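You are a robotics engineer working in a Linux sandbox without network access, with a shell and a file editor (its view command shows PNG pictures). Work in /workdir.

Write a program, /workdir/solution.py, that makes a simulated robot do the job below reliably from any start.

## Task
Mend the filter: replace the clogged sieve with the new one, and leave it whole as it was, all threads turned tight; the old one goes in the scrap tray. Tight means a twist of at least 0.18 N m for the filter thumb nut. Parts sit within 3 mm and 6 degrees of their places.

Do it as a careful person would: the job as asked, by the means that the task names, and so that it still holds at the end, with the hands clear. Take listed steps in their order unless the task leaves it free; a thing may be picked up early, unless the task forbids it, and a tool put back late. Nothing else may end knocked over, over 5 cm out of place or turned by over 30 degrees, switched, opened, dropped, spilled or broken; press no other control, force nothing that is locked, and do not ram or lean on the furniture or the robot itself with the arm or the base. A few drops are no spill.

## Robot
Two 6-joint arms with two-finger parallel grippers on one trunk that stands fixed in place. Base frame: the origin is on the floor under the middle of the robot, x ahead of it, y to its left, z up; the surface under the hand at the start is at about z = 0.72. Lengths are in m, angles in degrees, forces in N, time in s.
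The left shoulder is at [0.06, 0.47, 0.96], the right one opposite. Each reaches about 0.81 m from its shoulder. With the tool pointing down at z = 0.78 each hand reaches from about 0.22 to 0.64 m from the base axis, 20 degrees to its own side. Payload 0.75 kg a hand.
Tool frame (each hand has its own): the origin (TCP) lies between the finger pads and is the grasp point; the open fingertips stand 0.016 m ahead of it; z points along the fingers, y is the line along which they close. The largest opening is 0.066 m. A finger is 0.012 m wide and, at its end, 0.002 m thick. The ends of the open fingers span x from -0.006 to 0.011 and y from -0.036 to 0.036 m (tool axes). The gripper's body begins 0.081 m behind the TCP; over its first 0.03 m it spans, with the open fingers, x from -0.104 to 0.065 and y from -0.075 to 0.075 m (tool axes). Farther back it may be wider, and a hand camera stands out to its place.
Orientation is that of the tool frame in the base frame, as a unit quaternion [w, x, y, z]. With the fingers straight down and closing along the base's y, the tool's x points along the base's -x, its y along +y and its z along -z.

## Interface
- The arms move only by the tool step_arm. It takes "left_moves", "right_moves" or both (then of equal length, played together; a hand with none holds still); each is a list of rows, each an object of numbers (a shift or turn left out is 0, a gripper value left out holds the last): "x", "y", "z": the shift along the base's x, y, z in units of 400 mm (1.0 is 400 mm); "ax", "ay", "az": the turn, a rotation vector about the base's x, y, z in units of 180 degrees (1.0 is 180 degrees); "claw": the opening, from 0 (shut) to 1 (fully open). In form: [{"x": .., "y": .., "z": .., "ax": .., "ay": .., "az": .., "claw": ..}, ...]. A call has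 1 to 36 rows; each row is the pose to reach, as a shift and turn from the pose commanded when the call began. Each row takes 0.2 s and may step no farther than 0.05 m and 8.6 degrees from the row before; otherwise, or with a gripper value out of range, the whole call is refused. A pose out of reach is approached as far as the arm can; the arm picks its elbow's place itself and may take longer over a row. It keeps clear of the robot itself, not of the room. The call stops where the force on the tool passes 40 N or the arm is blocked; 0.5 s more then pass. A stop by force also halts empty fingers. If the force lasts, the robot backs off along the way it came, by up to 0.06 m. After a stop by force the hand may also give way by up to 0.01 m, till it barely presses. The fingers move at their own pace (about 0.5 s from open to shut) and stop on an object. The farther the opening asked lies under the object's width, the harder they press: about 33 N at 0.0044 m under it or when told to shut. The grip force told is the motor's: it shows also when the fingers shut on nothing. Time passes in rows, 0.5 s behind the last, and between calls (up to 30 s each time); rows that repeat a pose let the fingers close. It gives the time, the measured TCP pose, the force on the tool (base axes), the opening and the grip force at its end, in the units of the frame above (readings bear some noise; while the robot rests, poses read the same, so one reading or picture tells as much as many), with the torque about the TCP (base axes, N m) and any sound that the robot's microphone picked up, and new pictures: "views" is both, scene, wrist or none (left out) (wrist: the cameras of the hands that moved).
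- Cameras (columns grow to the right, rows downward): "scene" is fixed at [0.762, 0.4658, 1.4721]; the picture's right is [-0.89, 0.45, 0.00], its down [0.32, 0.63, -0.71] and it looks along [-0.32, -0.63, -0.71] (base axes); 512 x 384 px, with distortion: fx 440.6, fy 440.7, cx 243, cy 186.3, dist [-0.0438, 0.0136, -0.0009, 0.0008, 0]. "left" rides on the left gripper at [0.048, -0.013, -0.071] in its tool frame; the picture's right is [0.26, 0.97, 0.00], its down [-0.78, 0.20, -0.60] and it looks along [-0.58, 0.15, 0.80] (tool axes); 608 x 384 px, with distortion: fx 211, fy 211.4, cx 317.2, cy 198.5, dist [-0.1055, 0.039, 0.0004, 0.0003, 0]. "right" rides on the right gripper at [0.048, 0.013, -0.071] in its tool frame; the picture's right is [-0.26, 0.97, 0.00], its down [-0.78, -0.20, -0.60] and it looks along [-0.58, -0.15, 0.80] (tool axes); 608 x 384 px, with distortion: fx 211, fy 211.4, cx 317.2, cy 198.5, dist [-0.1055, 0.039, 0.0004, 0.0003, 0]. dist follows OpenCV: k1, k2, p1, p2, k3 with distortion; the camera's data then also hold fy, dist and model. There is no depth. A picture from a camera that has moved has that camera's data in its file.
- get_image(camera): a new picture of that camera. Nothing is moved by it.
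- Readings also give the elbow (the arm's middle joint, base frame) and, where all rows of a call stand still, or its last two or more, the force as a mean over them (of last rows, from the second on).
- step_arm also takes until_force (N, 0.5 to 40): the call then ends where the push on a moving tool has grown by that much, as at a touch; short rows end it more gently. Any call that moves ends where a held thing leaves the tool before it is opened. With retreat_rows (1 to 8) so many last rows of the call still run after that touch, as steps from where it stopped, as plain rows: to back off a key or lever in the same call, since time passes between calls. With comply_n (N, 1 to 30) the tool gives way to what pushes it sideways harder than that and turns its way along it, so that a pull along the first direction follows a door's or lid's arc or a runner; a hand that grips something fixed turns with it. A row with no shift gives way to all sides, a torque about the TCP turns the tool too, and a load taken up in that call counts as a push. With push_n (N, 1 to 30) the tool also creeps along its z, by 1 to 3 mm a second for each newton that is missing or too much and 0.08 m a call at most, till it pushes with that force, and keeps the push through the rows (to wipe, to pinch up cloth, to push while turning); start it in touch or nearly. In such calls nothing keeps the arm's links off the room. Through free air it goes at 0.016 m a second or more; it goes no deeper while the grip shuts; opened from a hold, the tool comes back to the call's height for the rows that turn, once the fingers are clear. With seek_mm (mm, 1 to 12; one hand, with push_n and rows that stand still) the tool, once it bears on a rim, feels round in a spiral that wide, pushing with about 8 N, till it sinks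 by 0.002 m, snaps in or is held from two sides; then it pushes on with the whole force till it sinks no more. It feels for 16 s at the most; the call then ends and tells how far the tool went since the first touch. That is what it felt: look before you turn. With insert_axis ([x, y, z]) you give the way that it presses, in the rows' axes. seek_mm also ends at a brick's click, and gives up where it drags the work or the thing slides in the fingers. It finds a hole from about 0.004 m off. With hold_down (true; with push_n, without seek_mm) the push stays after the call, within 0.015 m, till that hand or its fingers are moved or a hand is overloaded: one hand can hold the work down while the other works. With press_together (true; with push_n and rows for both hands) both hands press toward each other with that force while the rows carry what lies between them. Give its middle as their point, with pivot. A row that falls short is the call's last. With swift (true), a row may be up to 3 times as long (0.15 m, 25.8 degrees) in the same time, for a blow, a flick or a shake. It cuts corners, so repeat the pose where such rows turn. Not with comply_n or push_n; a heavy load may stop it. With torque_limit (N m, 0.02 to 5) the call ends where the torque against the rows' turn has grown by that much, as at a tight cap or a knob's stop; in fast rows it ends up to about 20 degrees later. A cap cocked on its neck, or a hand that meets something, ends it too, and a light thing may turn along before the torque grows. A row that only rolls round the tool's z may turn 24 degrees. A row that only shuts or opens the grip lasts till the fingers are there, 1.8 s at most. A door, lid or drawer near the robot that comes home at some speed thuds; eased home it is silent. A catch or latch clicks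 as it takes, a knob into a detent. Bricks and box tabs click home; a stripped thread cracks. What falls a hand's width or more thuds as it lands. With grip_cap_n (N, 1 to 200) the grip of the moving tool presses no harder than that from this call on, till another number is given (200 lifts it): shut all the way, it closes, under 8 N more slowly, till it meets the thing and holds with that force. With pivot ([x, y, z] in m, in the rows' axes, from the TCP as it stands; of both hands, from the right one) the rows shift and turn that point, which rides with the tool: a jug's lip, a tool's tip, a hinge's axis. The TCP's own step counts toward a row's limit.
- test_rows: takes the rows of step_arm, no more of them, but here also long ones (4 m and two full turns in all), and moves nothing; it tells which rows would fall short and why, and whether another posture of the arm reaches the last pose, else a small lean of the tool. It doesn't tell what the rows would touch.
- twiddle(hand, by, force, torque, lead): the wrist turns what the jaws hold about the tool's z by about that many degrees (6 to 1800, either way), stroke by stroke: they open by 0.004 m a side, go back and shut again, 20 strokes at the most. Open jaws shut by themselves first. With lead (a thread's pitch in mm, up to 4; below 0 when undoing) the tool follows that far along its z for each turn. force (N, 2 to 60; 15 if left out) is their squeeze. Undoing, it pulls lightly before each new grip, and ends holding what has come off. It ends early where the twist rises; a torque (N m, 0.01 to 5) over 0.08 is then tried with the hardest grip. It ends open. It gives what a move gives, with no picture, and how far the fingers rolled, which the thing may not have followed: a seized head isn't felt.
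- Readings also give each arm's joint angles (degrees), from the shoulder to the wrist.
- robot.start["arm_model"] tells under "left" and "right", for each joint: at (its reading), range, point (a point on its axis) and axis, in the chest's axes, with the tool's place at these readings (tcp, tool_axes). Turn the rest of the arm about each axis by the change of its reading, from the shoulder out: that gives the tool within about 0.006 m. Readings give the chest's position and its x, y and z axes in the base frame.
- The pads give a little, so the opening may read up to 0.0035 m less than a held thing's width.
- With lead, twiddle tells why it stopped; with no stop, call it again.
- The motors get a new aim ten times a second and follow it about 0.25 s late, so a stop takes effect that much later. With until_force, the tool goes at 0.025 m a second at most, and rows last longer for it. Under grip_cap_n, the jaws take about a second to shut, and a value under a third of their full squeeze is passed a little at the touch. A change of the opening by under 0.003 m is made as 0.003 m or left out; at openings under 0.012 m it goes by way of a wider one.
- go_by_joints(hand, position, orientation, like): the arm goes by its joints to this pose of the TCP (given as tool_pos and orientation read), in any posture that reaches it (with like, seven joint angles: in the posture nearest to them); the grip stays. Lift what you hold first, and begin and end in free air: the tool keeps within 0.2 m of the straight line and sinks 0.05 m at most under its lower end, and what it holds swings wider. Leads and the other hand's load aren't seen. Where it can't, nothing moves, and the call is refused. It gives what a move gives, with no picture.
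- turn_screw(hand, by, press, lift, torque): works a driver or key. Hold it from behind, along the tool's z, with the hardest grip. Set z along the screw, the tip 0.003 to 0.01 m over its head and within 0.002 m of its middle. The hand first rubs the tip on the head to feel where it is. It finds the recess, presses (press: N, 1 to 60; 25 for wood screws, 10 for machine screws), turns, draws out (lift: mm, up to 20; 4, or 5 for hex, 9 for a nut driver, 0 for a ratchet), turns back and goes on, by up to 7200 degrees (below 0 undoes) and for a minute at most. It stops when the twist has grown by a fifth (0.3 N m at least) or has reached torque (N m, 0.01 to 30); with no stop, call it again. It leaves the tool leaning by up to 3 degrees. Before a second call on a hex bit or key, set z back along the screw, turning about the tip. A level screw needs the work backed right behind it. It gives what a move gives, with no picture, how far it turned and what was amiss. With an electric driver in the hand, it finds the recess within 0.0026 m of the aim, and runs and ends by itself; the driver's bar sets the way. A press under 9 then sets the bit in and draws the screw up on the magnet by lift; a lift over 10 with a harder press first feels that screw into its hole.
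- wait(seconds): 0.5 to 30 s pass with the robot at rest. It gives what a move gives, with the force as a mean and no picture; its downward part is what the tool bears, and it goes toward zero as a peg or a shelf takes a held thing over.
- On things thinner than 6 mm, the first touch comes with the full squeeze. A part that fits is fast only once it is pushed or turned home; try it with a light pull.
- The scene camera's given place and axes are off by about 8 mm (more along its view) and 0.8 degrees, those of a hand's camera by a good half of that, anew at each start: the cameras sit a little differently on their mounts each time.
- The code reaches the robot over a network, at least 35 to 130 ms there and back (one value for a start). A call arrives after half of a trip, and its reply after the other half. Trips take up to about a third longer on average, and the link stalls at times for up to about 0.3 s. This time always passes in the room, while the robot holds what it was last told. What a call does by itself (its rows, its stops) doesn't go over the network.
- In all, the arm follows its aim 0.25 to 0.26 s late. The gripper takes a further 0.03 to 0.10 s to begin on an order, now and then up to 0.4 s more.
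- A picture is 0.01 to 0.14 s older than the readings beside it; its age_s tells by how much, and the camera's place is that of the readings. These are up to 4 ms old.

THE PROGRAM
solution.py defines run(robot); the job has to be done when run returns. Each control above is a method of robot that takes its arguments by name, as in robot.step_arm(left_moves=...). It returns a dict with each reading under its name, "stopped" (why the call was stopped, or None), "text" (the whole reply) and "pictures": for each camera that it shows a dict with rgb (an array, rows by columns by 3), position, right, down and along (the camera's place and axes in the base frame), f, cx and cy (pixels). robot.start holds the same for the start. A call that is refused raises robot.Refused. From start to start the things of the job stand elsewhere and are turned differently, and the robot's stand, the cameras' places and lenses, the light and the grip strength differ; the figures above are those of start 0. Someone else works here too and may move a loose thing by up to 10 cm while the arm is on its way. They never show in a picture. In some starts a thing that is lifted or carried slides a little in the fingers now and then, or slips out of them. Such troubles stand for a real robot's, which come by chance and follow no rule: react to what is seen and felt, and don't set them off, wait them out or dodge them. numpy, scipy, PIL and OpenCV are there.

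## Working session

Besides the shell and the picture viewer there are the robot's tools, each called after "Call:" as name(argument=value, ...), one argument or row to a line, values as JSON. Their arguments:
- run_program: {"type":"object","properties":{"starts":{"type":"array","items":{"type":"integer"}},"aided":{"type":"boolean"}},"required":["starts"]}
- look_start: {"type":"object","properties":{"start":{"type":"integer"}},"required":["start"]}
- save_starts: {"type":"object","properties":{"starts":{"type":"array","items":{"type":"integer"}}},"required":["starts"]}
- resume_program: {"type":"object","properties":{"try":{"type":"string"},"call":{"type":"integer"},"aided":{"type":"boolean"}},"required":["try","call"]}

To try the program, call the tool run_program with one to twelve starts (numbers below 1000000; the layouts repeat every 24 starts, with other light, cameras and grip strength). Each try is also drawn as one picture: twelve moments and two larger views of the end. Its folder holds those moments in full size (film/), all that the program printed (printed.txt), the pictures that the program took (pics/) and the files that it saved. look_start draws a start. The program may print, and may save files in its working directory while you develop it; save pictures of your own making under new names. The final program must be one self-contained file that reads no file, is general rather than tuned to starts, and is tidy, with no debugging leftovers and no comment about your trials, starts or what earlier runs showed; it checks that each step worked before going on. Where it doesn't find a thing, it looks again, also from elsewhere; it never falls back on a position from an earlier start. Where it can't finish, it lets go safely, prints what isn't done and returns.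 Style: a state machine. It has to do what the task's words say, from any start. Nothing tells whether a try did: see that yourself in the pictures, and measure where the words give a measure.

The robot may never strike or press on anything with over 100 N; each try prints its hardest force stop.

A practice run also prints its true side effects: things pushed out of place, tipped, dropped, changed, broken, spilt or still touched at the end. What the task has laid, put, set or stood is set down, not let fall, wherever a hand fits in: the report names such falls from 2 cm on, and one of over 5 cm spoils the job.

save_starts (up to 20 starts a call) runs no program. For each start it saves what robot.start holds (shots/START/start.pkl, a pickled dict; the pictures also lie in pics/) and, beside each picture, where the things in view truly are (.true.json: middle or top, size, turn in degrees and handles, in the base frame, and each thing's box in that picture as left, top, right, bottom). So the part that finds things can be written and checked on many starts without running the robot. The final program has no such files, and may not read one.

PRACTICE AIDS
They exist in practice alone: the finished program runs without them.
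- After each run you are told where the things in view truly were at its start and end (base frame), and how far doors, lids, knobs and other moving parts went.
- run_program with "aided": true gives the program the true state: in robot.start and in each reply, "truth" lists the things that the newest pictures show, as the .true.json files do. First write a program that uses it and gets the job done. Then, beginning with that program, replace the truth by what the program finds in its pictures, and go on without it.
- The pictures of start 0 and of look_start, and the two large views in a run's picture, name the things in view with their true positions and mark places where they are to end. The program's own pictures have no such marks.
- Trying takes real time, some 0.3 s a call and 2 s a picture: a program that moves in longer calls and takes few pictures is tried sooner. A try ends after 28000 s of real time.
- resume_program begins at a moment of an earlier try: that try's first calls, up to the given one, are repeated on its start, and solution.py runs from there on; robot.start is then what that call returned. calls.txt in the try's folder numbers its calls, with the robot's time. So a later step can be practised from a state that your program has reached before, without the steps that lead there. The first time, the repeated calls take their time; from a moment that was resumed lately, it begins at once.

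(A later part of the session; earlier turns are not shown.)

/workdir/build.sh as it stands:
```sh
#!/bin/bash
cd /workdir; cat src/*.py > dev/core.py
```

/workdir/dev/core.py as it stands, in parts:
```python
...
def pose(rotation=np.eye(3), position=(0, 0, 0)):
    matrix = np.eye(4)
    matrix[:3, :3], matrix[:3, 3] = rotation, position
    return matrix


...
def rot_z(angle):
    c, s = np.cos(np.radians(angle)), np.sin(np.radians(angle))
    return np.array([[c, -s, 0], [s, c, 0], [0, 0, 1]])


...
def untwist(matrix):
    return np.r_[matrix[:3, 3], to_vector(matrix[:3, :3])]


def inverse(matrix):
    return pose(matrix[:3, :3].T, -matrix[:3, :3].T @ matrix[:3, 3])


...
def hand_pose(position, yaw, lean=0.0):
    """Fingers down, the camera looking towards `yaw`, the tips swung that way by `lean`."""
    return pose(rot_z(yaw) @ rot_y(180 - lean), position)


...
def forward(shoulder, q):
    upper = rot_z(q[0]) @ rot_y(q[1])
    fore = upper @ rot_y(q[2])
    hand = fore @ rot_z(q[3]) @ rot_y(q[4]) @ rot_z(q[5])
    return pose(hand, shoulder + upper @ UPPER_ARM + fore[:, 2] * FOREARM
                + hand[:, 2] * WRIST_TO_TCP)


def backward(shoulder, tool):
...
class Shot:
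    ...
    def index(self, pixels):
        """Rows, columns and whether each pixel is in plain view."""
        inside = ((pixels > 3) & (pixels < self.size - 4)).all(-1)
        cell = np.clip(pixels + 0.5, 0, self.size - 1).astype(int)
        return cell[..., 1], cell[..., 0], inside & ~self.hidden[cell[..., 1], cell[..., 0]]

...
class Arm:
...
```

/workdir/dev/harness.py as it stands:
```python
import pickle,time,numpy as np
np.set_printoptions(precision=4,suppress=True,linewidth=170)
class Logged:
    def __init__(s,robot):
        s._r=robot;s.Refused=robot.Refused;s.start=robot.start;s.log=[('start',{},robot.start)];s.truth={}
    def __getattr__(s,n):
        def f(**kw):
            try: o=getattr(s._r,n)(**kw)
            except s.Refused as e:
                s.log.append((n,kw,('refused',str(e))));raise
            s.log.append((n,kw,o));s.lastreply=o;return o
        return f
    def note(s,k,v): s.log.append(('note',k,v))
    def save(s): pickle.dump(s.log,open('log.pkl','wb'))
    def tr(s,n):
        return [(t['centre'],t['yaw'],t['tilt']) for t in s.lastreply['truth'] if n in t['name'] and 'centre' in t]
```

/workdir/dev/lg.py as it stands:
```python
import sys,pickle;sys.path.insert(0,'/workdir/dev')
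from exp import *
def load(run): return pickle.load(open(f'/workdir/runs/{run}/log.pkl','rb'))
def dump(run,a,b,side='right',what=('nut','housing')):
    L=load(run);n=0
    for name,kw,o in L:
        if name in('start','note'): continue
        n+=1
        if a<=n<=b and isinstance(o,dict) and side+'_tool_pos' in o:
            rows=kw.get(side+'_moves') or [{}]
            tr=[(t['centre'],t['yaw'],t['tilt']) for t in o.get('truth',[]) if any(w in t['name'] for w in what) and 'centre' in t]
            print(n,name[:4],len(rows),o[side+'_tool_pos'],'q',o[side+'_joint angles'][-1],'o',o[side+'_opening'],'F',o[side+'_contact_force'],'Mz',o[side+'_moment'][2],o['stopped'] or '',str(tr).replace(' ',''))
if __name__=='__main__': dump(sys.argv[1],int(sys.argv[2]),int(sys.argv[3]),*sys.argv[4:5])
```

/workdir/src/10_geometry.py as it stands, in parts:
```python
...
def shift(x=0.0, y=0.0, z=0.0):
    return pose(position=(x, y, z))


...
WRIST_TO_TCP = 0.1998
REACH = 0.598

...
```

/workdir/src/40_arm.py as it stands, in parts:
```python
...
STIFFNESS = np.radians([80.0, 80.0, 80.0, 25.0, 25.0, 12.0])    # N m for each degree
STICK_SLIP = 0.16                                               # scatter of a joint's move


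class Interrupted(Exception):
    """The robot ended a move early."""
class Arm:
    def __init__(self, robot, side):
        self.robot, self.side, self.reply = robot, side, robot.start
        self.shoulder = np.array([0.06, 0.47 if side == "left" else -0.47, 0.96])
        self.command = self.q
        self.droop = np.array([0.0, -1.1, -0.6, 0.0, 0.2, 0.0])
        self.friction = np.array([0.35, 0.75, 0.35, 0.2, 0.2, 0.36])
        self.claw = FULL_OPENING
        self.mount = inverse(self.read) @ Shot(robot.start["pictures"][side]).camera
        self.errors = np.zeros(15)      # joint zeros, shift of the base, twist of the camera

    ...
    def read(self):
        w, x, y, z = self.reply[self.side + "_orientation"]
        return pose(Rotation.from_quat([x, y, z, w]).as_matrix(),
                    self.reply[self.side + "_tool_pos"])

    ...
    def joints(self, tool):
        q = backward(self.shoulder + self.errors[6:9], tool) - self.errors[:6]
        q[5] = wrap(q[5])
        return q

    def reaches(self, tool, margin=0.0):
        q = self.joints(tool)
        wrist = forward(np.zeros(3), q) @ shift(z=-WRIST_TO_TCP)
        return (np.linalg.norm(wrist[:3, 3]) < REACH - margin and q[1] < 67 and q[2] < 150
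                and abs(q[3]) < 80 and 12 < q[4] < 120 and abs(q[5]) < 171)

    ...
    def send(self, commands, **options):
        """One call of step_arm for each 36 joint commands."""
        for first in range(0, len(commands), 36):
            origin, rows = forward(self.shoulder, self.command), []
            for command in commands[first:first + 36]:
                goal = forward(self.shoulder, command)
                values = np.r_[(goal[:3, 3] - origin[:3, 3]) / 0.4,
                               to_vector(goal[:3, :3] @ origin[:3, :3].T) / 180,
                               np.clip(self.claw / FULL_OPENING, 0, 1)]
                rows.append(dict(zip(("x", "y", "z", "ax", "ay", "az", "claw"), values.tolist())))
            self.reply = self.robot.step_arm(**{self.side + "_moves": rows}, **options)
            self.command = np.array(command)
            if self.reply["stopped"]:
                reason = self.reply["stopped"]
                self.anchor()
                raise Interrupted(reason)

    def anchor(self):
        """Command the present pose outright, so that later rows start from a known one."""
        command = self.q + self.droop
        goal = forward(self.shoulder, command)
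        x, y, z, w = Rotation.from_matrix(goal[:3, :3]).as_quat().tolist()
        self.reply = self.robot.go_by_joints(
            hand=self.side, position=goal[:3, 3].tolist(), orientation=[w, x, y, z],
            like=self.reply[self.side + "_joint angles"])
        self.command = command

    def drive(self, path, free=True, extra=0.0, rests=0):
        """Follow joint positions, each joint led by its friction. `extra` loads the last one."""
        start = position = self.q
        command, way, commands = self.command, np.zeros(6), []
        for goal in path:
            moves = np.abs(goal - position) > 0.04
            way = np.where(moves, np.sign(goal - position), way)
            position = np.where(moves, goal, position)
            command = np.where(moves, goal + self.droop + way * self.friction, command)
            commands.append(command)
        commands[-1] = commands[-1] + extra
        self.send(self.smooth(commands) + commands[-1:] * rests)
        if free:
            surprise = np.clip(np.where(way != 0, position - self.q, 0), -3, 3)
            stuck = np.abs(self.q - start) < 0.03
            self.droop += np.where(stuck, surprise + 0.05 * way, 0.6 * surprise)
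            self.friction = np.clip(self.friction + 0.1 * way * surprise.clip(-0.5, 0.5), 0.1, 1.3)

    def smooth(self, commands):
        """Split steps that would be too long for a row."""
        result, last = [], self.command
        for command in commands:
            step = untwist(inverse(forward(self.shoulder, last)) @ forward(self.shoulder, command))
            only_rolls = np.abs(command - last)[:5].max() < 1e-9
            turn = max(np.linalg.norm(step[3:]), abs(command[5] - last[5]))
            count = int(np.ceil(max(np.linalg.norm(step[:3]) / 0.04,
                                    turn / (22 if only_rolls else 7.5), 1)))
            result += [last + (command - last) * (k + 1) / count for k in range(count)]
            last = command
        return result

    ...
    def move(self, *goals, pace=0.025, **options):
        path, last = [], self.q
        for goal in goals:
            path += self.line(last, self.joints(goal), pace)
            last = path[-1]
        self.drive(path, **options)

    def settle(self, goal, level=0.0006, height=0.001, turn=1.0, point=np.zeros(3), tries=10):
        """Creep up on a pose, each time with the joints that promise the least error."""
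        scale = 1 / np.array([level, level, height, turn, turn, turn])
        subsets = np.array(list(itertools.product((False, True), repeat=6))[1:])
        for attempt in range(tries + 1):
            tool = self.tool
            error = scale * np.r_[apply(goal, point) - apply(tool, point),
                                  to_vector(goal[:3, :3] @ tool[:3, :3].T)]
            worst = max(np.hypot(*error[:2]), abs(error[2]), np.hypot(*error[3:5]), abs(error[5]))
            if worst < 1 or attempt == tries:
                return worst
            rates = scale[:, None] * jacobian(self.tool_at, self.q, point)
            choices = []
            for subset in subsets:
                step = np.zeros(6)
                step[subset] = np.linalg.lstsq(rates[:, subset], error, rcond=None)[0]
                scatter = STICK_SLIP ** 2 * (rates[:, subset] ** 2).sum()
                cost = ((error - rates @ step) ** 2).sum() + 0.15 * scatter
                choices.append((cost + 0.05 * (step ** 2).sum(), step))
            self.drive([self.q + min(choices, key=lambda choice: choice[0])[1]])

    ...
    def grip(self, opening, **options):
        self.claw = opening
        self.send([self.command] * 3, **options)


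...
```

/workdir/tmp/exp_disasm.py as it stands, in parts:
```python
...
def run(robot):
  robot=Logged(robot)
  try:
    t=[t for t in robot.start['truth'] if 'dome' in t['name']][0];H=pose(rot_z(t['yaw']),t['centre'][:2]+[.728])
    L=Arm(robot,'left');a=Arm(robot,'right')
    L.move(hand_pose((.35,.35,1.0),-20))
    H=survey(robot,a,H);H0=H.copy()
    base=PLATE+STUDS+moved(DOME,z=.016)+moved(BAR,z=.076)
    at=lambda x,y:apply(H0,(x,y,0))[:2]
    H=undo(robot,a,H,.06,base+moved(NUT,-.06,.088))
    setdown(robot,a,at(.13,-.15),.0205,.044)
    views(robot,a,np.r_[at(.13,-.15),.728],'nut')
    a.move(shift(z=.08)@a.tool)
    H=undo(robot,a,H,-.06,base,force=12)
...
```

Call:
run_program(
  starts=[11,16],
)

```text
start 11: the program ran to its end; ended at 326 s after 327 calls; force stops 0; side effects: none; picture: runs/014_start11/film.png
truly, at the start (base frame, m): filter housing middle [0.504, 0.128, 0.78], turned -92.0 degrees; new sieve middle [0.387, 0.389, 0.755], turned -83.0 degrees; baffle ring middle [0.493, 0.128, 0.775], turned -92.0 degrees; filter dome middle [0.493, 0.128, 0.782], turned -92.0 degrees; clamp bar middle [0.493, 0.128, 0.81], turned -92.0 degrees; filter thumb nut middle [0.495, 0.188, 0.823], turned -92.0 degrees; filter thumb nut middle [0.492, 0.068, 0.823], turned -92.0 degrees; scrap tray top [0.462, -0.06, 0.732], turned -83.0 degrees; filter service board middle [0.416, 0.151, 0.724], turned -83.0 degrees; filter leaflet middle [0.748, 0.203, 0.853], turned -88.0 degrees; scrap tray middle [0.462, -0.06, 0.74], turned -83.0 degrees
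truly, at the end (base frame, m): filter housing middle [0.504, 0.128, 0.78], turned -92.0 degrees; new sieve middle [0.387, 0.389, 0.755], turned -83.0 degrees; baffle ring middle [0.493, 0.128, 0.775], turned -92.0 degrees; filter dome middle [0.493, 0.128, 0.782], turned -92.0 degrees; clamp bar middle [0.493, 0.128, 0.81], turned -92.0 degrees; filter thumb nut middle [0.495, 0.188, 0.823], turned -92.0 degrees; filter thumb nut middle [0.492, 0.068, 0.823], turned -92.0 degrees; scrap tray top [0.462, -0.06, 0.732], turned -83.0 degrees; caddy leaflet middle [0.774, -0.53, 0.853], turned -90.0 degrees; filter service board middle [0.416, 0.151, 0.724], turned -83.0 degrees
0.33 [[-0.3, 0.0, 0.1], [0.1, 0.0, 0.3], [0.0, -0.5, 0.5], [0.4, -0.4, 0.5], [0.3, -0.3, 0.7], [0.4, -0.5, 0.8], [0.6, 0.1, 1.0]] [ 0.07 -0.96 -0.5  -0.13 -0.12  0.8 ]
0.45 [[0.0, 0.5, 0.3], [0.4, 0.0, 0.6], [1.3, 0.5, 0.8], [1.1, 0.4, 0.9], [0.9, 0.2, 1.0], [1.0, 0.0, 1.1], [1.4, 0.3, 1.2]] [-0.04 -0.94 -0.58  0.01  0.19  1.01]
0.55 [[1.1, -0.4, 1.4], [1.0, -0.1, 1.4], [1.2, 0.1, 1.4], [1.6, 0.1, 1.2], [1.6, -0.1, 1.0], [0.7, -0.3, 0.9], [1.0, -0.4, 1.0]] [-0.02 -0.97 -0.46  0.16 -0.02  0.82]
0.575 [[1.0, -0.7, 1.0], [-0.2, -0.1, 1.6], [0.6, -0.9, 0.9], [-0.3, -0.5, 0.2], [-0.8, -0.3, -0.2], [-0.8, -0.1, 0.2], [0.4, -0.4, -0.5]] [-0.01 -1.07 -0.62  0.11  0.25  0.83]
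0.585 [[-0.6, 0.6, 0.1], [-0.6, 0.3, 0.8], [-0.5, 0.3, 1.3], [0.9, 0.1, 1.3], [1.4, 0.1, 2.4], [0.1, -0.2, 2.6], [1.2, -0.5, 2.3]] [-0.02 -1.2   0.04  0.12 -0.16  0.77]
0.593 [[0.8, -3.1, 7.4], [0.9, -1.3, 3.8], [-0.2, -1.7, 3.2], [0.2, -0.7, -0.4], [0.8, -1.9, 2.9], [1.0, -3.0, 6.9], [0.7, -3.9, 7.6]] [ 0.24 -1.48  0.61  0.15 -0.8   0.85]

start 16: the program ran to its end; ended at 333 s after 327 calls; force stops 0; side effects: none; picture: runs/014_start16/film.png
truly, at the start (base frame, m): filter housing middle [0.469, 0.127, 0.78], turned -85.0 degrees; new sieve middle [0.404, 0.4, 0.755], turned -88.0 degrees; baffle ring middle [0.458, 0.126, 0.775], turned -85.0 degrees; filter dome middle [0.458, 0.126, 0.782], turned -85.0 degrees; clamp bar middle [0.458, 0.126, 0.81], turned -85.0 degrees; filter thumb nut middle [0.454, 0.186, 0.823], turned -85.0 degrees; filter thumb nut middle [0.463, 0.066, 0.823], turned -85.0 degrees; scrap tray top [0.442, -0.054, 0.732], turned -88.0 degrees; scrap tray middle [0.442, -0.054, 0.74], turned -88.0 degrees; filter service board middle [0.413, 0.16, 0.724], turned -88.0 degrees
truly, at the end (base frame, m): filter housing middle [0.469, 0.127, 0.78], turned -85.0 degrees; new sieve middle [0.404, 0.4, 0.755], turned -88.0 degrees; baffle ring middle [0.458, 0.126, 0.775], turned -85.0 degrees; filter dome middle [0.458, 0.126, 0.782], turned -85.0 degrees; clamp bar middle [0.458, 0.126, 0.81], turned -85.0 degrees; filter thumb nut middle [0.454, 0.186, 0.823], turned -85.0 degrees; filter thumb nut middle [0.463, 0.066, 0.823], turned -85.0 degrees; scrap tray top [0.442, -0.054, 0.732], turned -88.0 degrees; caddy leaflet middle [0.773, -0.53, 0.853], turned -90.0 degrees; filter service board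 middle [0.413, 0.16, 0.724], turned -88.0 degrees
0.33 [[1.1, -0.8, 0.1], [0.9, -0.6, 0.4], [1.9, -1.0, 0.6], [1.7, -1.0, 0.7], [1.4, -1.0, 0.9], [1.4, -0.4, 1.0], [2.3, -1.2, 1.1]] [ 0.04 -0.92 -0.46  0.1   0.17  0.29]
0.45 [[0.3, -0.4, 0.1], [0.0, -0.2, 0.2], [1.1, -0.2, 0.3], [1.0, -0.3, 0.4], [1.3, -0.5, 0.5], [1.2, -0.1, 0.5], [1.8, -0.3, 0.8]] [-0.07 -0.99 -0.45  0.24  0.12  0.65]
0.55 [[0.7, -0.2, 0.8], [0.2, 0.2, 0.4], [-0.8, 0.2, -2.4], [-0.5, 0.2, -0.4], [0.7, 0.1, -0.5], [-0.4, 0.2, -0.9], [-0.3, 0.0, -1.3]] [ 0.   -1.14 -0.38 -0.03 -0.06  0.63]
0.575 [[0.3, 0.4, 2.9], [1.9, -0.2, 3.6], [1.3, 0.4, 1.3], [-0.5, 0.0, -1.8], [1.6, -0.2, 0.0], [2.3, 0.2, 1.0], [0.5, -0.3, 1.9]] [-0.02 -1.27 -0.05  0.16 -0.47  0.78]
0.585 [[-1.4, 0.5, -3.8], [-0.2, 0.4, -3.2], [-1.7, 0.3, -4.2], [-0.6, 0.1, -3.4], [-0.6, -0.2, -3.5], [0.6, -0.5, -0.9], [0.3, 0.3, -2.5]] [-0.01 -1.39 -0.4  -0.05 -0.01  0.59]
0.593 [[-0.7, -2.9, 2.0], [-0.1, -1.2, 2.1], [-1.3, 1.2, -10.2], [-2.1, 0.4, -12.2], [-0.9, 0.7, -7.3], [-0.5, 0.5, -8.5], [-0.5, 0.9, -7.1]] [-0.1  -1.4  -1.43  0.05  0.67  0.56]
```

```bash
cd /workdir && cat > tmp/d.py <<'EOF'
import pickle,numpy as np
np.set_printoptions(precision=2,suppress=True,linewidth=170)
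for run in ('014_start11','014_start16'):
    D=pickle.load(open(f'runs/{run}/D.pkl','rb'));print(run)
    for r in sorted(set(d[0] for d in D)):
        E=[d for d in D if d[0]==r];q0,c0,c,q1,st=(np.array([d[k] for d in E]) for k in range(1,6))
        mv=q1-q0;lag=c-q1;out=[]
        for j in range(6):
            m=(np.abs(st[:,j])>.25)&(np.abs(mv[:,j])>.08);s=np.sign(st[m,j]);A=np.c_[np.ones(m.sum()),s];x=np.linalg.lstsq(A,lag[m,j],rcond=None)[0]
            z=st[:,j]==0
            out.append('%5.2f %4.2f s%.2f z%.2f'%(x[0],x[1],np.std(lag[m,j]-A@x),np.sqrt(np.mean(mv[z,j]**2))))
        print(r,' | '.join(out))
D=pickle.load(open(f'runs/014_start16/D.pkl','rb'))
for j in (0,1,2,4):
    E=[d for d in D if d[0]<.56];st=np.array([d[5][j] for d in E]);mv=np.array([d[4][j]-d[1][j] for d in E]);o=np.argsort(st);o=o[st[o]!=0][::2]
    print(j,' '.join('%.2f:%.2f'%(st[i],mv[i]) for i in o))
EOF
python3 tmp/d.py
```

```text
014_start11
0.33  0.11 0.24 s0.08 z0.06 | -0.76 0.54 s0.14 z0.06 | -0.62 0.40 s0.13 z0.05 |  0.07 0.21 s0.13 z0.13 |  0.08 0.11 s0.20 z0.20 |  0.16 0.33 s0.19 z0.13
0.45 -0.07 0.21 s0.11 z0.04 | -1.11 0.77 s0.10 z0.07 | -0.45 0.37 s0.18 z0.09 |  0.01 0.18 s0.12 z0.09 |  0.07 0.18 s0.22 z0.25 |  0.01 0.40 s0.14 z0.10
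0.55 -0.01 0.16 s0.09 z0.07 | -1.33 0.78 s0.20 z0.10 | -0.54 0.30 s0.22 z0.18 |  0.00 0.22 s0.13 z0.09 |  0.06 0.13 s0.18 z0.25 |  0.03 0.31 s0.14 z0.11
0.575 -0.04 0.18 s0.07 z0.05 | -1.44 0.78 s0.23 z0.14 | -0.50 0.41 s0.30 z0.31 |  0.07 0.17 s0.14 z0.11 |  0.18 0.23 s0.27 z0.35 | -0.01 0.35 s0.09 z0.07
0.585 -0.04 0.18 s0.10 z0.04 | -1.22 0.93 s0.28 z0.13 | -0.59 0.51 s0.59 z0.58 |  0.07 0.16 s0.13 z0.06 |  0.41 0.01 s0.42 z0.41 |  0.04 0.34 s0.12 z0.13
0.593  0.00 0.19 s0.11 z0.14 | -1.26 0.91 s1.03 z0.57 |  0.21 -0.32 s1.80 z2.14 |  0.09 0.11 s0.11 z0.09 | -0.40 -0.16 s1.07 z0.95 |  0.10 0.35 s0.09 z0.08
014_start16
0.33  0.06 0.43 s0.21 z0.05 | -0.76 0.56 s0.19 z0.10 | -0.48 0.41 s0.13 z0.05 |  0.06 0.15 s0.16 z0.13 |  0.01 0.12 s0.14 z0.31 |  0.14 0.14 s0.24 z0.12
0.45 -0.03 0.35 s0.11 z0.03 | -1.11 0.74 s0.14 z0.07 | -0.43 0.36 s0.35 z0.14 |  0.11 0.13 s0.13 z0.11 |  0.00 0.12 s0.25 z0.26 | -0.01 0.31 s0.19 z0.12
0.55 -0.07 0.30 s0.10 z0.05 | -1.30 0.82 s0.21 z0.09 | -0.44 0.27 s0.36 z0.21 |  0.02 0.16 s0.10 z0.09 |  0.10 0.17 s0.18 z0.37 |  0.00 0.25 s0.14 z0.09
0.575 -0.11 0.30 s0.12 z0.03 | -1.41 0.61 s0.25 z0.15 | -0.59 0.28 s0.47 z0.39 |  0.05 0.14 s0.08 z0.09 |  0.04 -0.02 s0.34 z0.40 | -0.04 0.34 s0.09 z0.07
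0.585 -0.08 0.29 s0.11 z0.03 | -1.32 0.77 s0.22 z0.20 | -0.68 0.12 s0.41 z0.72 | -0.01 0.16 s0.13 z0.08 |  0.21 0.13 s0.46 z0.39 | -0.01 0.34 s0.16 z0.10
0.593 -0.07 0.26 s0.16 z0.13 | -1.38 0.59 s0.46 z0.60 | -0.40 0.01 s1.89 z1.57 |  0.06 0.09 s0.08 z0.10 | -0.50 -0.13 s0.94 z0.89 | -0.02 0.28 s0.12 z0.13
0 -0.70:-0.83 -0.69:-0.63 -0.67:-0.64 -0.66:-0.65 -0.65:-0.66 -0.62:-0.83 -0.58:-0.71 -0.54:-0.27 -0.50:-0.55 -0.48:-0.73 -0.42:-0.37 -0.41:-0.11 -0.40:-0.40 -0.38:-0.33 -0.37:-0.49 -0.36:-0.50 -0.26:-0.29 -0.24:-0.13 -0.18:-0.30 -0.11:-0.06 -0.05:-0.35 -0.02:-0.03 0.03:-0.00 0.04:0.37 0.11:0.08 0.13:0.34 0.14:0.19 0.15:0.08 0.17:-0.02 0.19:0.00 0.23:0.26 0.28:0.30 0.31:0.01 0.34:0.35 0.39:0.43 0.41:0.56 0.43:0.52 0.49:0.19 0.54:0.66 0.56:0.68 0.58:0.34 0.59:0.24 0.60:0.44 0.68:0.73
1 -0.69:-0.11 -0.64:0.00 -0.60:-0.25 -0.53:-0.49 -0.52:0.16 -0.49:-0.64 -0.49:-0.55 -0.48:0.01 -0.43:-0.12 -0.37:-0.49 -0.35:-0.90 -0.33:-0.22 -0.31:-0.13 -0.28:-0.18 -0.28:-0.18 -0.25:0.05 -0.19:-0.08 -0.16:-0.11 -0.08:-0.07 -0.04:-0.43 0.06:0.32 0.07:0.31 0.08:0.34 0.15:-0.04 0.16:0.57 0.18:0.17 0.19:0.20 0.25:0.19 0.32:0.46 0.33:0.56 0.41:0.43 0.43:0.48 0.46:0.23 0.49:0.36 0.49:0.67 0.52:0.69 0.56:0.72 0.57:0.90 0.60:0.59 0.62:0.83
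2 -0.66:-0.40 -0.66:-0.80 -0.60:-0.79 -0.58:-0.49 -0.56:-0.76 -0.48:-0.74 -0.46:-0.53 -0.38:-0.54 -0.28:-0.73 -0.23:-0.29 -0.21:-0.43 -0.19:-0.14 -0.18:-0.12 -0.12:-0.39 -0.07:-0.35 0.03:-0.11 0.09:-0.00 0.11:-0.01 0.13:0.13 0.13:0.02 0.16:0.03 0.16:-0.04 0.21:0.21 0.23:0.36 0.25:0.05 0.26:0.57 0.27:0.64 0.28:0.06 0.31:0.05 0.31:0.94 0.36:0.12 0.37:0.00 0.37:0.01 0.38:0.44 0.40:0.17 0.44:0.27 0.46:0.36 0.48:0.09 0.50:-0.35 0.56:0.38 0.59:0.50 0.61:0.36 0.62:0.19 0.64:0.38 0.65:0.38 0.67:0.37
4 -0.68:-0.92 -0.65:-0.37 -0.62:-0.74 -0.60:-0.88 -0.59:-0.29 -0.59:-0.40 -0.56:-0.44 -0.54:-0.55 -0.51:-0.32 -0.49:-0.50 -0.48:-0.32 -0.46:-0.22 -0.43:-0.08 -0.41:-0.15 -0.38:-0.38 -0.35:-0.43 -0.34:-0.21 -0.30:0.49 -0.28:-0.03 -0.27:-0.09 -0.26:-0.23 -0.24:-0.14 -0.22:0.03 -0.19:-0.45 -0.16:0.06 -0.14:0.09 -0.10:0.19 -0.10:0.17 -0.09:-0.03 -0.07:0.07 -0.03:-0.47 0.11:0.77 0.15:0.48 0.23:0.62 0.32:0.33 0.37:0.55 0.45:0.77 0.50:0.84 0.58:0.89
```

```bash
cd /workdir && cat > tmp/e.py <<'EOF'
import sys;sys.path.insert(0,'/workdir/dev')
from lg import *
L=load('013_start13');side='right';sh=np.array([.06,-.47,.96])
def rd(o):
    w,x,y,z=o[side+'_orientation'];return pose(Rotation.from_quat([x,y,z,w]).as_matrix(),o[side+'_tool_pos'])
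R=np.array([np.r_[backward(sh,rd(o))-np.array(o['right_joint angles'])[[0,1,3,4,5,6]]] for n,kw,o in L[5:] if isinstance(o,dict)])
print(R[:45].mean(0),R[:45].std(0));print(R[60:].mean(0),R[60:].std(0))
np.set_printoptions(precision=2)
D=pickle.load(open('runs/014_start16/D.pkl','rb'))
for r in (.45,.575):
  E=[d for d in D if d[0]==r]
  for d in E[5:25]:
    print(d[6],'step',d[5],'lag',d[3]-d[4],'cart',untwist(inverse(forward(sh,d[3]))@forward(sh,d[4]))*[1e3,1e3,1e3,1,1,1])
EOF
python3 tmp/e.py
```

```text
[ 0.0193  0.0336 -0.0503  0.0032  0.054   0.0469] [0.0406 0.0422 0.0637 0.0621 0.0723 0.0697]
[ 0.0087  0.0577 -0.1135  0.003   0.0728  0.0424] [0.0358 0.2778 0.5491 0.0575 0.3282 0.0462]
2 step [-0.03  0.   -0.18 -0.67  0.15  0.24] lag [-0.33 -1.09 -1.03  0.08  0.07  0.08] cart [ 7.9   2.49 13.09  0.06  2.04 -0.47]
1 step [-0.    0.   -0.   -0.   -0.   -0.37] lag [ 0.03 -1.01 -0.63 -0.02  0.42 -0.57] cart [ 4.08  0.02 10.71 -0.04  1.22  0.59]
2 step [-0.45  0.26  0.    0.   -0.   -0.59] lag [-0.21 -0.32 -0.64  0.17  0.19 -0.22] cart [ 3.66  1.25  5.38  0.13  0.77 -0.08]
1 step [-0.18  0.   -0.38  0.4  -0.    0.  ] lag [-0.23 -1.2  -0.82  0.09 -0.23  0.21] cart [ 7.89  1.74 13.02  0.03  2.25 -0.49]
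2 step [-0.38  0.    0.43  0.19 -0.    0.65] lag [-0.41 -0.97 -0.25  0.31  0.11 -0.11] cart [ 2.72  2.2   8.68  0.27  1.11 -0.44]
1 step [-0.    0.41 -0.27 -0.17 -0.   -0.4 ] lag [ 0.01 -0.31 -1.18 -0.45  0.21 -0.03] cart [ 6.85  1.51  7.85 -0.43  1.28  0.24]
2 step [ 0.51  0.   -0.48 -0.66 -0.    0.29] lag [ 0.32 -1.08 -0.72  0.01 -0.21  0.41] cart [ 6.99 -2.25 11.69 -0.02  2.01 -0.12]
1 step [-0.    0.6   0.25  0.19 -0.   -0.07] lag [ 0.01 -0.3  -0.03  0.23 -0.07 -0.12] cart [ 0.92 -0.75  2.47  0.2   0.4   0.03]
2 step [-0.62 -0.47 -0.64  0.   -0.3   0.27] lag [-0.15 -2.03  0.01 -0.02 -0.79  0.33] cart [ 6.35  1.52 15.83 -0.05  2.81 -0.5 ]
1 step [ 0.57  0.    0.    0.2  -0.1   0.04] lag [ 0.32 -1.07 -0.53  0.27 -0.29  0.1 ] cart [ 5.99 -3.28 10.85  0.23  1.89  0.09]
2 step [ 0.6   0.62  0.   -0.52 -0.49 -0.58] lag [ 0.52 -0.51 -0.31 -0.28 -0.37 -0.08] cart [ 4.14 -2.94  5.55 -0.29  1.19  0.7 ]
1 step [ 0.   -0.    0.    0.   -0.17  0.  ] lag [ 0.01 -1.05 -0.51  0.   -0.26  0.12] cart [ 5.75  0.3  10.66 -0.05  1.82 -0.15]
2 step [ 0.18 -0.63  0.21  0.   -0.   -0.2 ] lag [ 0.19 -1.86 -0.22  0.23 -0.03 -0.65] cart [ 4.62 -1.71 15.69  0.14  2.12  0.69]
1 step [-0.    0.43  0.16  0.   -0.34  0.62] lag [-0.01 -0.35 -0.02  0.15 -0.13  0.21] cart [ 1.09 -0.31  2.83  0.13  0.49 -0.29]
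2 step [ 0.3  -0.37  0.28  0.35 -0.   -0.  ] lag [ 0.37 -1.69  0.03  0.27 -0.17 -0.03] cart [ 3.27 -3.5  13.2   0.22  1.83  0.25]
1 step [-0.   -0.03 -0.    0.   -0.41 -0.43] lag [ 0.04 -1.6  -0.53 -0.04 -0.26 -0.15] cart [ 6.77  0.32 15.   -0.1   2.38  0.17]
2 step [-0.41  0.46  0.3   0.   -0.38 -0.  ] lag [-0.34 -0.07 -0.41  0.05  0.    0.15] cart [ 2.41  2.63  2.39  0.03  0.47 -0.52]
1 step [ 0.4   0.    0.66 -0.18 -0.35  0.53] lag [ 0.43 -1.09 -0.17 -0.34 -0.16  0.42] cart [ 3.49 -1.97  9.39 -0.33  1.43  0.13]
2 step [-0.25 -0.    0.    0.63 -0.    0.  ] lag [-0.36 -1.04 -0.64  0.21 -0.05 -0.15] cart [ 5.62  2.31 11.05  0.17  1.72 -0.32]
1 step [ 0.    0.   -0.6   0.   -0.   -0.04] lag [ 0.06 -1.07 -0.79 -0.16 -0.24  0.08] cart [ 7.26  0.33 12.01 -0.18  2.09  0.02]
2 step [ 0.33  0.   -0.35 -0.6   0.    0.23] lag [ 0.34 -1.26  0.12 -0.15 -0.53  0.32] cart [ 3.65 -2.65 11.98 -0.13  1.68  0.01]
1 step [-0.    0.49 -0.63  0.   -0.16 -0.  ] lag [ 0.01 -0.91 -0.6   0.   -0.06  0.01] cart [ 4.37  0.14 12.19  0.01  1.57 -0.03]
2 step [ 0.   -0.5   0.53  0.    0.08 -0.24] lag [-0.01 -2.34  0.37 -0.15 -0.46 -0.24] cart [ 4.34  1.09 21.45 -0.16  2.43  0.21]
1 step [-0.57 -0.52 -0.    0.   -0.5   0.  ] lag [-0.38 -2.06 -0.85 -0.06  0.3   0.08] cart [ 6.35  4.48 24.98 -0.07  2.6  -0.51]
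2 step [ 0.   -0.26  0.48 -0.11 -0.05 -0.55] lag [-0.   -2.19 -0.26 -0.03  0.05 -0.36] cart [ 5.    0.76 23.19 -0.06  2.4   0.3 ]
1 step [ 0.   -0.4   0.41  0.52 -0.37 -0.14] lag [ 0.03 -1.97 -0.46  0.03  0.1  -0.29] cart [ 5.28 -0.05 22.   -0.01  2.33  0.29]
2 step [-0.    0.36 -0.11  0.45  0.4   0.64] lag [-0.02 -0.57 -0.97  0.17  0.12  0.33] cart [ 4.46 -0.37 10.77  0.17  1.42 -0.38]
1 step [ 0.   -0.    0.    0.11 -0.13 -0.68] lag [-0.02 -1.27 -0.64  0.06  0.46 -0.45] cart [ 3.27  0.02 16.06  0.04  1.45  0.43]
2 step [-0.   -0.   -0.61 -0.   -0.    0.2 ] lag [ 0.06 -1.14 -0.07  0.03 -0.3   0.14] cart [ 3.5  -0.68 11.83  0.02  1.52 -0.09]
1 step [ 0.22 -0.    0.   -0.   -0.    0.28] lag [ 0.03 -1.1  -0.43  0.02 -0.26  0.22] cart [ 4.66 -0.46 13.25  0.03  1.79 -0.19]
2 step [ 0.08 -0.33  0.47 -0.51 -0.47 -0.55] lag [ 0.06 -2.09  0.17 -0.01 -0.5  -0.42] cart [ 5.   -0.23 20.   -0.03  2.42  0.46]
1 step [ 0.    0.57  0.    0.   -0.44  0.  ] lag [-0.04 -0.59 -0.77  0.04  0.01 -0.17] cart [4.13 0.42 9.86 0.04 1.34 0.11]
2 step [-0.19 -0.    0.    0.   -0.24  0.  ] lag [-0.53 -1.29 -0.39  0.22 -0.08  0.1 ] cart [ 4.32  4.78 14.86  0.22  1.75 -0.68]
1 step [ 0.   -0.19 -0.    0.14 -0.   -0.55] lag [ 0.03 -2.05 -0.44  0.12  0.08 -0.39] cart [ 5.52 -0.4  22.84  0.08  2.41  0.39]
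2 step [-0.24 -0.14  0.03 -0.   -0.1   0.02] lag [-0.27 -1.62 -1.45 -0.01  0.95  0.24] cart [ 5.81  3.07 23.7  -0.02  2.11 -0.54]
1 step [0.66 0.   0.05 0.53 0.31 0.  ] lag [ 0.07 -1.24  0.47  0.29 -0.12 -0.08] cart [ 0.78 -1.73 10.01  0.28  0.89  0.13]
2 step [-0.    0.44  0.32 -0.33 -0.69 -0.  ] lag [-0.01 -1.12  0.01 -0.09 -0.47  0.05] cart [ 3.75  0.57 11.13 -0.11  1.57 -0.06]
1 step [-0.    0.    0.    0.    0.    0.15] lag [ 0.03 -1.12 -0.13  0.01 -0.42  0.32] cart [ 4.13 -0.2  11.97  0.01  1.68 -0.3 ]
2 step [-0.07 -0.51  0.    0.    0.21  0.  ] lag [-0.43 -2.44 -0.01 -0.    0.15 -0.12] cart [ 4.    4.6  24.52 -0.    2.29 -0.34]
1 step [-0.   -0.65  0.13 -0.   -0.52 -0.16] lag [-0.02 -2.41  0.12  0.08 -0.31 -0.43] cart [ 5.31  0.32 23.55  0.06  2.59  0.37]
```

```bash
cd /workdir && cat > solution.py <<'EOF'
import sys;sys.path.insert(0,'/workdir/dev')
from exp import *
def run(robot):
  robot=Logged(robot);rng=np.random.default_rng(1);D=[];np.set_printoptions(precision=2)
  try:
    L=Arm(robot,'left');L.anchor();L.move(hand_pose((.3,.45,1.0),0));a=Arm(robot,'right');a.claw=.044;a.anchor()
    dr=np.array([0,-1.2,-.5,0,.05,0]);fr=np.array([.3,.78,.35,.17,.15,.33])
    p=a.shoulder+.5*rot_z(-10)[:,0];p[2]=.86
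    g=hand_pose(p,-10);home=a.joints(g);a.send(a.smooth([home+dr]))
    for k in range(5): q0=a.q;a.send([a.command]);print('same',a.q-q0)
    for mode in ('one','ramp','joints','wait'):
      R=[];Z=[];t0=a.reply['time_s']
      for k in range(40):
        q0=a.q;c0=a.command.copy();step=rng.uniform(.25,.7,6)*np.where(rng.random(6)<.5+.4*np.clip(home-q0,-1,1),1,-1)*(rng.random(6)<.6)
        cmd=q0+step+dr+np.sign(step)*fr
        if mode=='one': a.send([cmd])
        if mode=='ramp': a.send(list(np.linspace(c0,cmd,7)[1:]))
        if mode=='wait':
            a.send([cmd]);q1=a.q;a.reply=robot.wait(seconds=1.0)
            if k<4: print('after wait',a.q-q1)
        if mode=='joints':
            d=a.droop;a.droop=cmd-a.q;a.anchor();a.droop=d
        e=a.q-q0-step;R.append(np.where(step!=0,e*np.sign(step),np.nan));Z.append(np.where(step==0,e,np.nan))
      print(mode,'bias',np.nanmean(R,0),'sd',np.nanstd(R,0),'still',np.nanstd(Z,0),(a.reply['time_s']-t0)/40)
  finally: robot.save()
EOF
```

```text
(no output)
```

Call:
run_program(
  starts=[16],
  aided=true,
)

```text
start 16: the program ran to its end; ended at 249 s after 209 calls; force stops 0; side effects: none; picture: runs/015_start16/film.png
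truly, at the start (base frame, m): filter housing middle [0.469, 0.127, 0.78], turned -85.0 degrees; new sieve middle [0.404, 0.4, 0.755], turned -88.0 degrees; baffle ring middle [0.458, 0.126, 0.775], turned -85.0 degrees; filter dome middle [0.458, 0.126, 0.782], turned -85.0 degrees; clamp bar middle [0.458, 0.126, 0.81], turned -85.0 degrees; filter thumb nut middle [0.454, 0.186, 0.823], turned -85.0 degrees; filter thumb nut middle [0.463, 0.066, 0.823], turned -85.0 degrees; scrap tray top [0.442, -0.054, 0.732], turned -88.0 degrees; scrap tray middle [0.442, -0.054, 0.74], turned -88.0 degrees; filter service board middle [0.413, 0.16, 0.724], turned -88.0 degrees
truly, at the end (base frame, m): filter housing middle [0.469, 0.127, 0.78], turned -85.0 degrees; new sieve middle [0.404, 0.4, 0.755], turned -88.0 degrees; baffle ring middle [0.458, 0.126, 0.775], turned -85.0 degrees; filter dome middle [0.458, 0.126, 0.782], turned -85.0 degrees; clamp bar middle [0.458, 0.126, 0.81], turned -85.0 degrees; filter thumb nut middle [0.454, 0.186, 0.823], turned -85.0 degrees; filter thumb nut middle [0.463, 0.066, 0.823], turned -85.0 degrees; scrap tray top [0.442, -0.054, 0.732], turned -88.0 degrees; caddy leaflet middle [0.773, -0.53, 0.853], turned -90.0 degrees; filter service board middle [0.413, 0.16, 0.724], turned -88.0 degrees
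same [ 0.01  0.05  0.09  0.12 -0.13 -0.03]
same [ 0.01 -0.01  0.06 -0.   -0.05  0.01]
same [ 0.    0.07 -0.09 -0.01  0.13  0.01]
same [-0.02 -0.02  0.08  0.   -0.06 -0.02]
same [-0.   -0.01  0.04  0.   -0.03 -0.  ]
one bias [-0.02 -0.06 -0.12 -0.01 -0.06 -0.07] sd [0.13 0.18 0.27 0.14 0.22 0.19] still [0.05 0.05 0.13 0.12 0.22 0.13] 0.8300000000000001
ramp bias [-0.02 -0.03 -0.04  0.04  0.17 -0.  ] sd [0.09 0.14 0.23 0.15 0.18 0.21] still [0.04 0.07 0.11 0.1  0.21 0.2 ] 1.8225000000000002
joints bias [-0.02 -0.07 -0.12  0.03  0.02  0.02] sd [0.06 0.11 0.22 0.09 0.25 0.13] still [0.04 0.06 0.08 0.09 0.23 0.1 ] 0.8349999999999997
after wait [-0.04  0.02 -0.01 -0.01  0.11 -0.03]
after wait [-0.04  0.25 -0.06  0.08  0.27 -0.07]
after wait [-0.06 -0.06  0.06  0.01 -0.12 -0.06]
after wait [ 0.03 -0.04 -0.02  0.25  0.07 -0.06]
wait bias [ 0.02  0.02 -0.01  0.06 -0.03  0.04] sd [0.15 0.18 0.29 0.13 0.26 0.17] still [0.02 0.06 0.25 0.08 0.23 0.1 ] 2.4450000000000003
```

```bash
cd /workdir && python3 - <<'EOF'
s=open('src/40_arm.py').read()
s=s.replace('''STICK_SLIP = 0.16                                               # scatter of a joint's move
''','''SCATTER = np.array([0.1, 0.15, 0.2, 0.12, 0.12, 0.15])          # of each joint's move
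''')
s=s.replace('''        self.command = self.q
        self.droop = np.array([0.0, -1.1, -0.6, 0.0, 0.2, 0.0])
        self.friction = np.array([0.35, 0.75, 0.35, 0.2, 0.2, 0.36])
''','''        self.command, self.anchored = self.q, False
        self.droop = np.array([0.0, -1.2, -0.5, 0.0, 0.05, 0.0])
        self.friction = np.array([0.28, 0.77, 0.38, 0.17, 0.16, 0.33])
''')
a=s.index('            if self.reply["stopped"]:');b=s.index('    def smooth')
s=s[:a]+'''            if self.reply["stopped"]:
                self.command, self.anchored = self.q, False
                raise Interrupted(self.reply["stopped"])

    def anchor(self):
        """Command the present pose outright, so that later rows start from a known one."""
        command = self.lead(self.q)
        goal = forward(self.shoulder, command)
        x, y, z, w = Rotation.from_matrix(goal[:3, :3]).as_quat().tolist()
        try:
            self.reply = self.robot.go_by_joints(
                hand=self.side, position=goal[:3, 3].tolist(), orientation=[w, x, y, z],
                like=self.reply[self.side + "_joint angles"])
        except self.robot.Refused:
            return
        self.command, self.anchored = command, not self.reply["stopped"]

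    def lead(self, q, way=0.0):
        """The command that holds the joints at `q`, or brings them there going that way."""
        wrist = forward(np.zeros(3), q) @ shift(z=-WRIST_TO_TCP)
        load = np.eye(6)[1] * (np.hypot(*wrist[:2, 3]) - 0.5)
        return q + self.droop - 2.4 * load + way * (self.friction + 1.1 * load)

    def drive(self, path, free=True, extra=0.0, rests=0):
        """Follow joint positions, each joint led by its friction. `extra` loads the last one."""
        if not self.anchored:
            self.anchor()
        position, way, commands = self.q, np.zeros(6), []
        for goal in path:
            moves = np.abs(goal - position) > 0.04
            way = np.where(moves, np.sign(goal - position), way)
            position = np.where(moves, goal, position)
            commands.append(self.lead(position, way))
        commands[-1] = commands[-1] + extra
        self.send(self.smooth(commands) + commands[-1:] * rests)
        if free:
            surprise = np.clip(np.where(way != 0, position - self.q, 0), -0.6, 0.6)
            self.droop += 0.12 * surprise
            self.friction = np.clip(self.friction + 0.12 * way * surprise, 0.08, 1.4)

'''+s[b:]
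s=s.replace("scatter = STICK_SLIP ** 2 * (rates[:, subset] ** 2).sum()","scatter = ((rates * SCATTER)[:, subset] ** 2).sum()")
s=s.replace('''        self.claw = opening
        self.send([self.command] * 3, **options)''','''        """Open or shut the fingers while the arm pushes on nothing."""
        self.claw = opening
        self.send([self.lead(self.q)] * 3, **options)''')
s=s.replace("np.linalg.norm(wrist[:3, 3]) < REACH - margin","np.linalg.norm(wrist[:3, 3]) < REACH - margin")
open('src/40_arm.py','w').write(s)
s=open('src/10_geometry.py').read().replace("REACH = 0.598","REACH = 0.590");open('src/10_geometry.py','w').write(s)
EOF
./build.sh; cp tmp/exp_disasm.py solution.py; sed -i "s/    L.move(hand_pose((.35,.35,1.0),-20))/    L.move(hand_pose((.3,.45,1.0),0))/" solution.py
```

```text
(no output)
```

Call:
run_program(
  starts=[13],
  aided=true,
)

```text
start 13: the program crashed; ended at 152 s after 110 calls; force stops 0; side effects: sf nut1 is still touched; picture: runs/016_start13/film.png
truly, at the start (base frame, m): filter housing middle [0.385, -0.124, 0.78], turned -130.0 degrees; new sieve middle [0.542, 0.103, 0.755], turned -132.0 degrees; baffle ring middle [0.377, -0.117, 0.775], turned -130.0 degrees; filter dome middle [0.377, -0.117, 0.782], turned -130.0 degrees; clamp bar middle [0.377, -0.117, 0.81], turned -130.0 degrees; filter thumb nut middle [0.415, -0.071, 0.823], turned -130.0 degrees; filter thumb nut middle [0.339, -0.164, 0.823], turned -130.0 degrees; scrap tray top [0.251, -0.247, 0.732], turned -132.0 degrees; filter service board middle [0.381, -0.074, 0.724], turned -132.0 degrees; scrap tray middle [0.251, -0.247, 0.74], turned -132.0 degrees; filter leaflet middle [0.616, -0.279, 0.853], turned -131.0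 degrees
truly, at the end (base frame, m): filter housing middle [0.385, -0.125, 0.78], turned -130.0 degrees; new sieve middle [0.542, 0.103, 0.755], turned -132.0 degrees; baffle ring middle [0.376, -0.118, 0.775], turned -130.0 degrees; filter dome middle [0.376, -0.118, 0.782], turned -129.0 degrees; clamp bar middle [0.376, -0.118, 0.81], turned -129.0 degrees; filter thumb nut middle [0.414, -0.072, 0.823], turned -130.0 degrees; filter thumb nut middle [0.186, -0.104, 0.843], turned -131.0 degrees; clogged sieve middle [0.376, -0.118, 0.771], turned -130.0 degrees; scrap tray top [0.251, -0.247, 0.732], turned -132.0 degrees; scrap tray middle [0.251, -0.247, 0.74], turned -132.0 degrees; filter service board middle [0.381, -0.074, 0.724], turned -132.0 degrees
ean 0.0 Q 0.66 e 1.0 1 orbit [[0.4, 0.2, -1.0], [0.3, 0.2, -0.9], [0.1, 0.0, -0.7], [0.4, -0.5, -0.4], [0.6, -0.0, -0.2]] 0.0264 [([0.339, -0.164, 0.827], 130.0, 0)] [([0.385, -0.124, 0.78], -130.0, 0)]
k 3 lean 0.0 Q 0.65 e 0.9 5 orbit [[-0.2, 0.8, 0.9], [-0.3, 0.8, 1.0], [-0.9, 0.1, 1.0], [0.2, -0.7, 1.2], [0.5, 0.4, 1.6]] 0.0248 [([0.339, -0.164, 0.828], 99.0, 0)] [([0.385, -0.124, 0.78], -130.0, 0)]
k 4 lean 0.0 Q 0.64 e 0.8 4 orbit [[0.0, 0.1, -0.9], [-0.2, 0.1, -0.7], [-0.6, -0.1, -0.5], [-0.1, -0.5, -0.1], [0.1, -0.1, 0.2]] 0.0265 [([0.339, -0.164, 0.829], 68.0, 0)] [([0.385, -0.124, 0.78], -130.0, 0)]
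k 5 lean 0.0 Q 0.62 e 1.0 0 orbit [[0.4, 0.7, -0.6], [-0.3, 0.9, -0.8], [-1.1, 0.4, -0.5], [0.2, -1.5, -0.2], [1.1, 0.4, 0.3]] 0.0262 [([0.339, -0.164, 0.83], 39.0, 0)] [([0.386, -0.124, 0.78], -130.0, 0)]
   lift 0.01658367507262337
k 6 lean 0.0 Q 0.65 e 0.5 2 orbit [[-0.5, -0.2, -0.6], [0.1, -0.5, -0.5], [0.6, 0.1, -0.3], [-0.2, 0.6, -0.1], [-0.4, 0.2, 0.1]] 0.0248 [([0.338, -0.165, 0.831], 9.0, 1)] [([0.385, -0.125, 0.78], -130.0, 0)]
   lift 6.075046921014904
set at 103.8095446288254
Traceback (most recent call last):
  File "solution.py", line 13, in run
    setdown(robot,a,at(.13,-.15),.0205,.044)
    ~~~~~~~^^^^^^^^^^^^^^^^^^^^^^^^^^^^^^^^^
  File "/workdir/dev/exp.py", line 73, in setdown
    a.move(shift(z=-.002)@g,free=False);print('set at',(a.tool[2,3]-g[2,3])*1e3);a.grip(opening);snap(robot,a,'set');a.move(shift(z=.04)@g)
                                                                                 ~~~~~~^^^^^^^^^
  File "/workdir/dev/core.py", line 640, in grip
    self.send([self.lead(self.q)] * 3, **options)
    ~~~~~~~~~^^^^^^^^^^^^^^^^^^^^^^^^^^^^^^^^^^^^
  File "/workdir/dev/core.py", line 535, in send
    self.reply = self.robot.step_arm(**{self.side + "_moves": rows}, **options)
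                 ~~~~~~~~~~~~~~~~~~~^^^^^^^^^^^^^^^^^^^^^^^^^^^^^^^^^^^^^^^^^^^
  File "/workdir/dev/harness.py", line 8, in f
    try: o=getattr(s._r,n)(**kw)
           ~~~~~~~~~~~~~~~^^^^^^
Refused: row 1 steps farther than a row can; nothing moved
```

```bash
cd /workdir && python3 dev/lg.py 016_start13 96 111 | cut -c1-120; python3 - <<'EOF'
import sys;sys.path.insert(0,'/workdir/dev')
from lg import *
L=load('016_start13');print(L[-2][2]['text'][-900:])
EOF
```

```text
96 step 3 [0.3404, -0.1629, 0.8765] q -164.5 o 0.0248 F [0.0, 0.2, -5.6] Mz -0.05  [([0.385,-0.125,0.78],-130.0,0),([0.4
98 step 30 [0.1831, -0.1169, 0.8523] q -2.7 o 0.0248 F [1.0, 0.8, 3.5] Mz 0.01  [([0.385,-0.125,0.78],-130.0,0),([0.414,
99 step 1 [0.182, -0.1197, 0.8493] q -2.7 o 0.0248 F [1.9, 2.6, 0.6] Mz -0.05  [([0.385,-0.125,0.78],-130.0,0),([0.414,-
100 step 1 [0.1819, -0.1198, 0.8492] q -2.7 o 0.0248 F [1.6, 2.9, 1.6] Mz -0.07  [([0.385,-0.125,0.78],-130.0,0),([0.414
101 step 1 [0.1819, -0.1204, 0.8488] q -2.7 o 0.0248 F [1.3, 4.1, 0.9] Mz -0.06  [([0.385,-0.125,0.78],-130.0,0),([0.414
102 step 1 [0.1818, -0.1205, 0.8487] q -2.7 o 0.0248 F [1.5, 4.6, 0.8] Mz -0.05  [([0.385,-0.125,0.78],-130.0,0),([0.414
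103 step 1 [0.1818, -0.1205, 0.8487] q -2.7 o 0.0248 F [2.1, 3.4, 0.5] Mz -0.12  [([0.385,-0.125,0.78],-130.0,0),([0.414
104 step 1 [0.1818, -0.1205, 0.8486] q -2.7 o 0.0248 F [1.9, 3.7, 1.5] Mz -0.11  [([0.385,-0.125,0.78],-130.0,0),([0.414
105 step 1 [0.1818, -0.1205, 0.8486] q -2.7 o 0.0248 F [1.9, 3.7, 0.9] Mz -0.14  [([0.385,-0.125,0.78],-130.0,0),([0.414
106 step 1 [0.1818, -0.1205, 0.8486] q -2.7 o 0.0248 F [1.3, 3.1, 1.4] Mz -0.11  [([0.385,-0.125,0.78],-130.0,0),([0.414
107 step 1 [0.1818, -0.1205, 0.8486] q -2.7 o 0.0248 F [1.6, 3.5, 1.9] Mz -0.06  [([0.385,-0.125,0.78],-130.0,0),([0.414
108 step 1 [0.1818, -0.1205, 0.8486] q -2.7 o 0.0248 F [2.4, 2.2, 0.1] Mz -0.09  [([0.385,-0.125,0.78],-130.0,0),([0.414
109 step 6 [0.1888, -0.0997, 0.8509] q -2.3 o 0.0248 F [0.6, -3.5, 1.9] Mz 0.04  [([0.385,-0.125,0.78],-130.0,0),([0.414
pos: [0.297, 0.454, 1.0031]
left_orientation: [-0.001, 0.001, 1.0, 0.001]
left_contact_force: [-0.6, 0.1, 0.2]
left_moment: [-0.02, 0.0, 0.0]
left_opening: 0.066
left_grip_force: 0.0
left_joint angles: [3.9, -21.8, 0.0, 122.9, -0.1, 79.1, 3.8]
left_elbow: [0.0039, 0.4741, 1.261]
right_tool_pos: [0.1888, -0.0997, 0.8509]
right_orientation: [0.027, -0.631, 0.775, -0.025]
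right_contact_force: [0.6, -3.5, 1.9]
right_moment: [-0.1, 0.07, 0.04]
right_opening: 0.0248
right_grip_force: 33.0
right_joint angles: [72.9, 17.5, 0.0, 108.9, -5.2, 52.7, -2.3]
right_elbow: [0.103, -0.3289, 1.2279]
right hand out of reach, approached as far as the arm can: row 6 (row 6: the arm would meet the robot's body; short by 0.007 m and 1.0 degrees)
right joints allow a turn about the tool's z of: [170.0, -170.0]
chest position: [0.0001, 0.0001, 0.96]
chest axes: [[1.0, 0.0, 0.0], [0.0, 1.0, 0.0], [0.0, 0.0, 1.0]]
```

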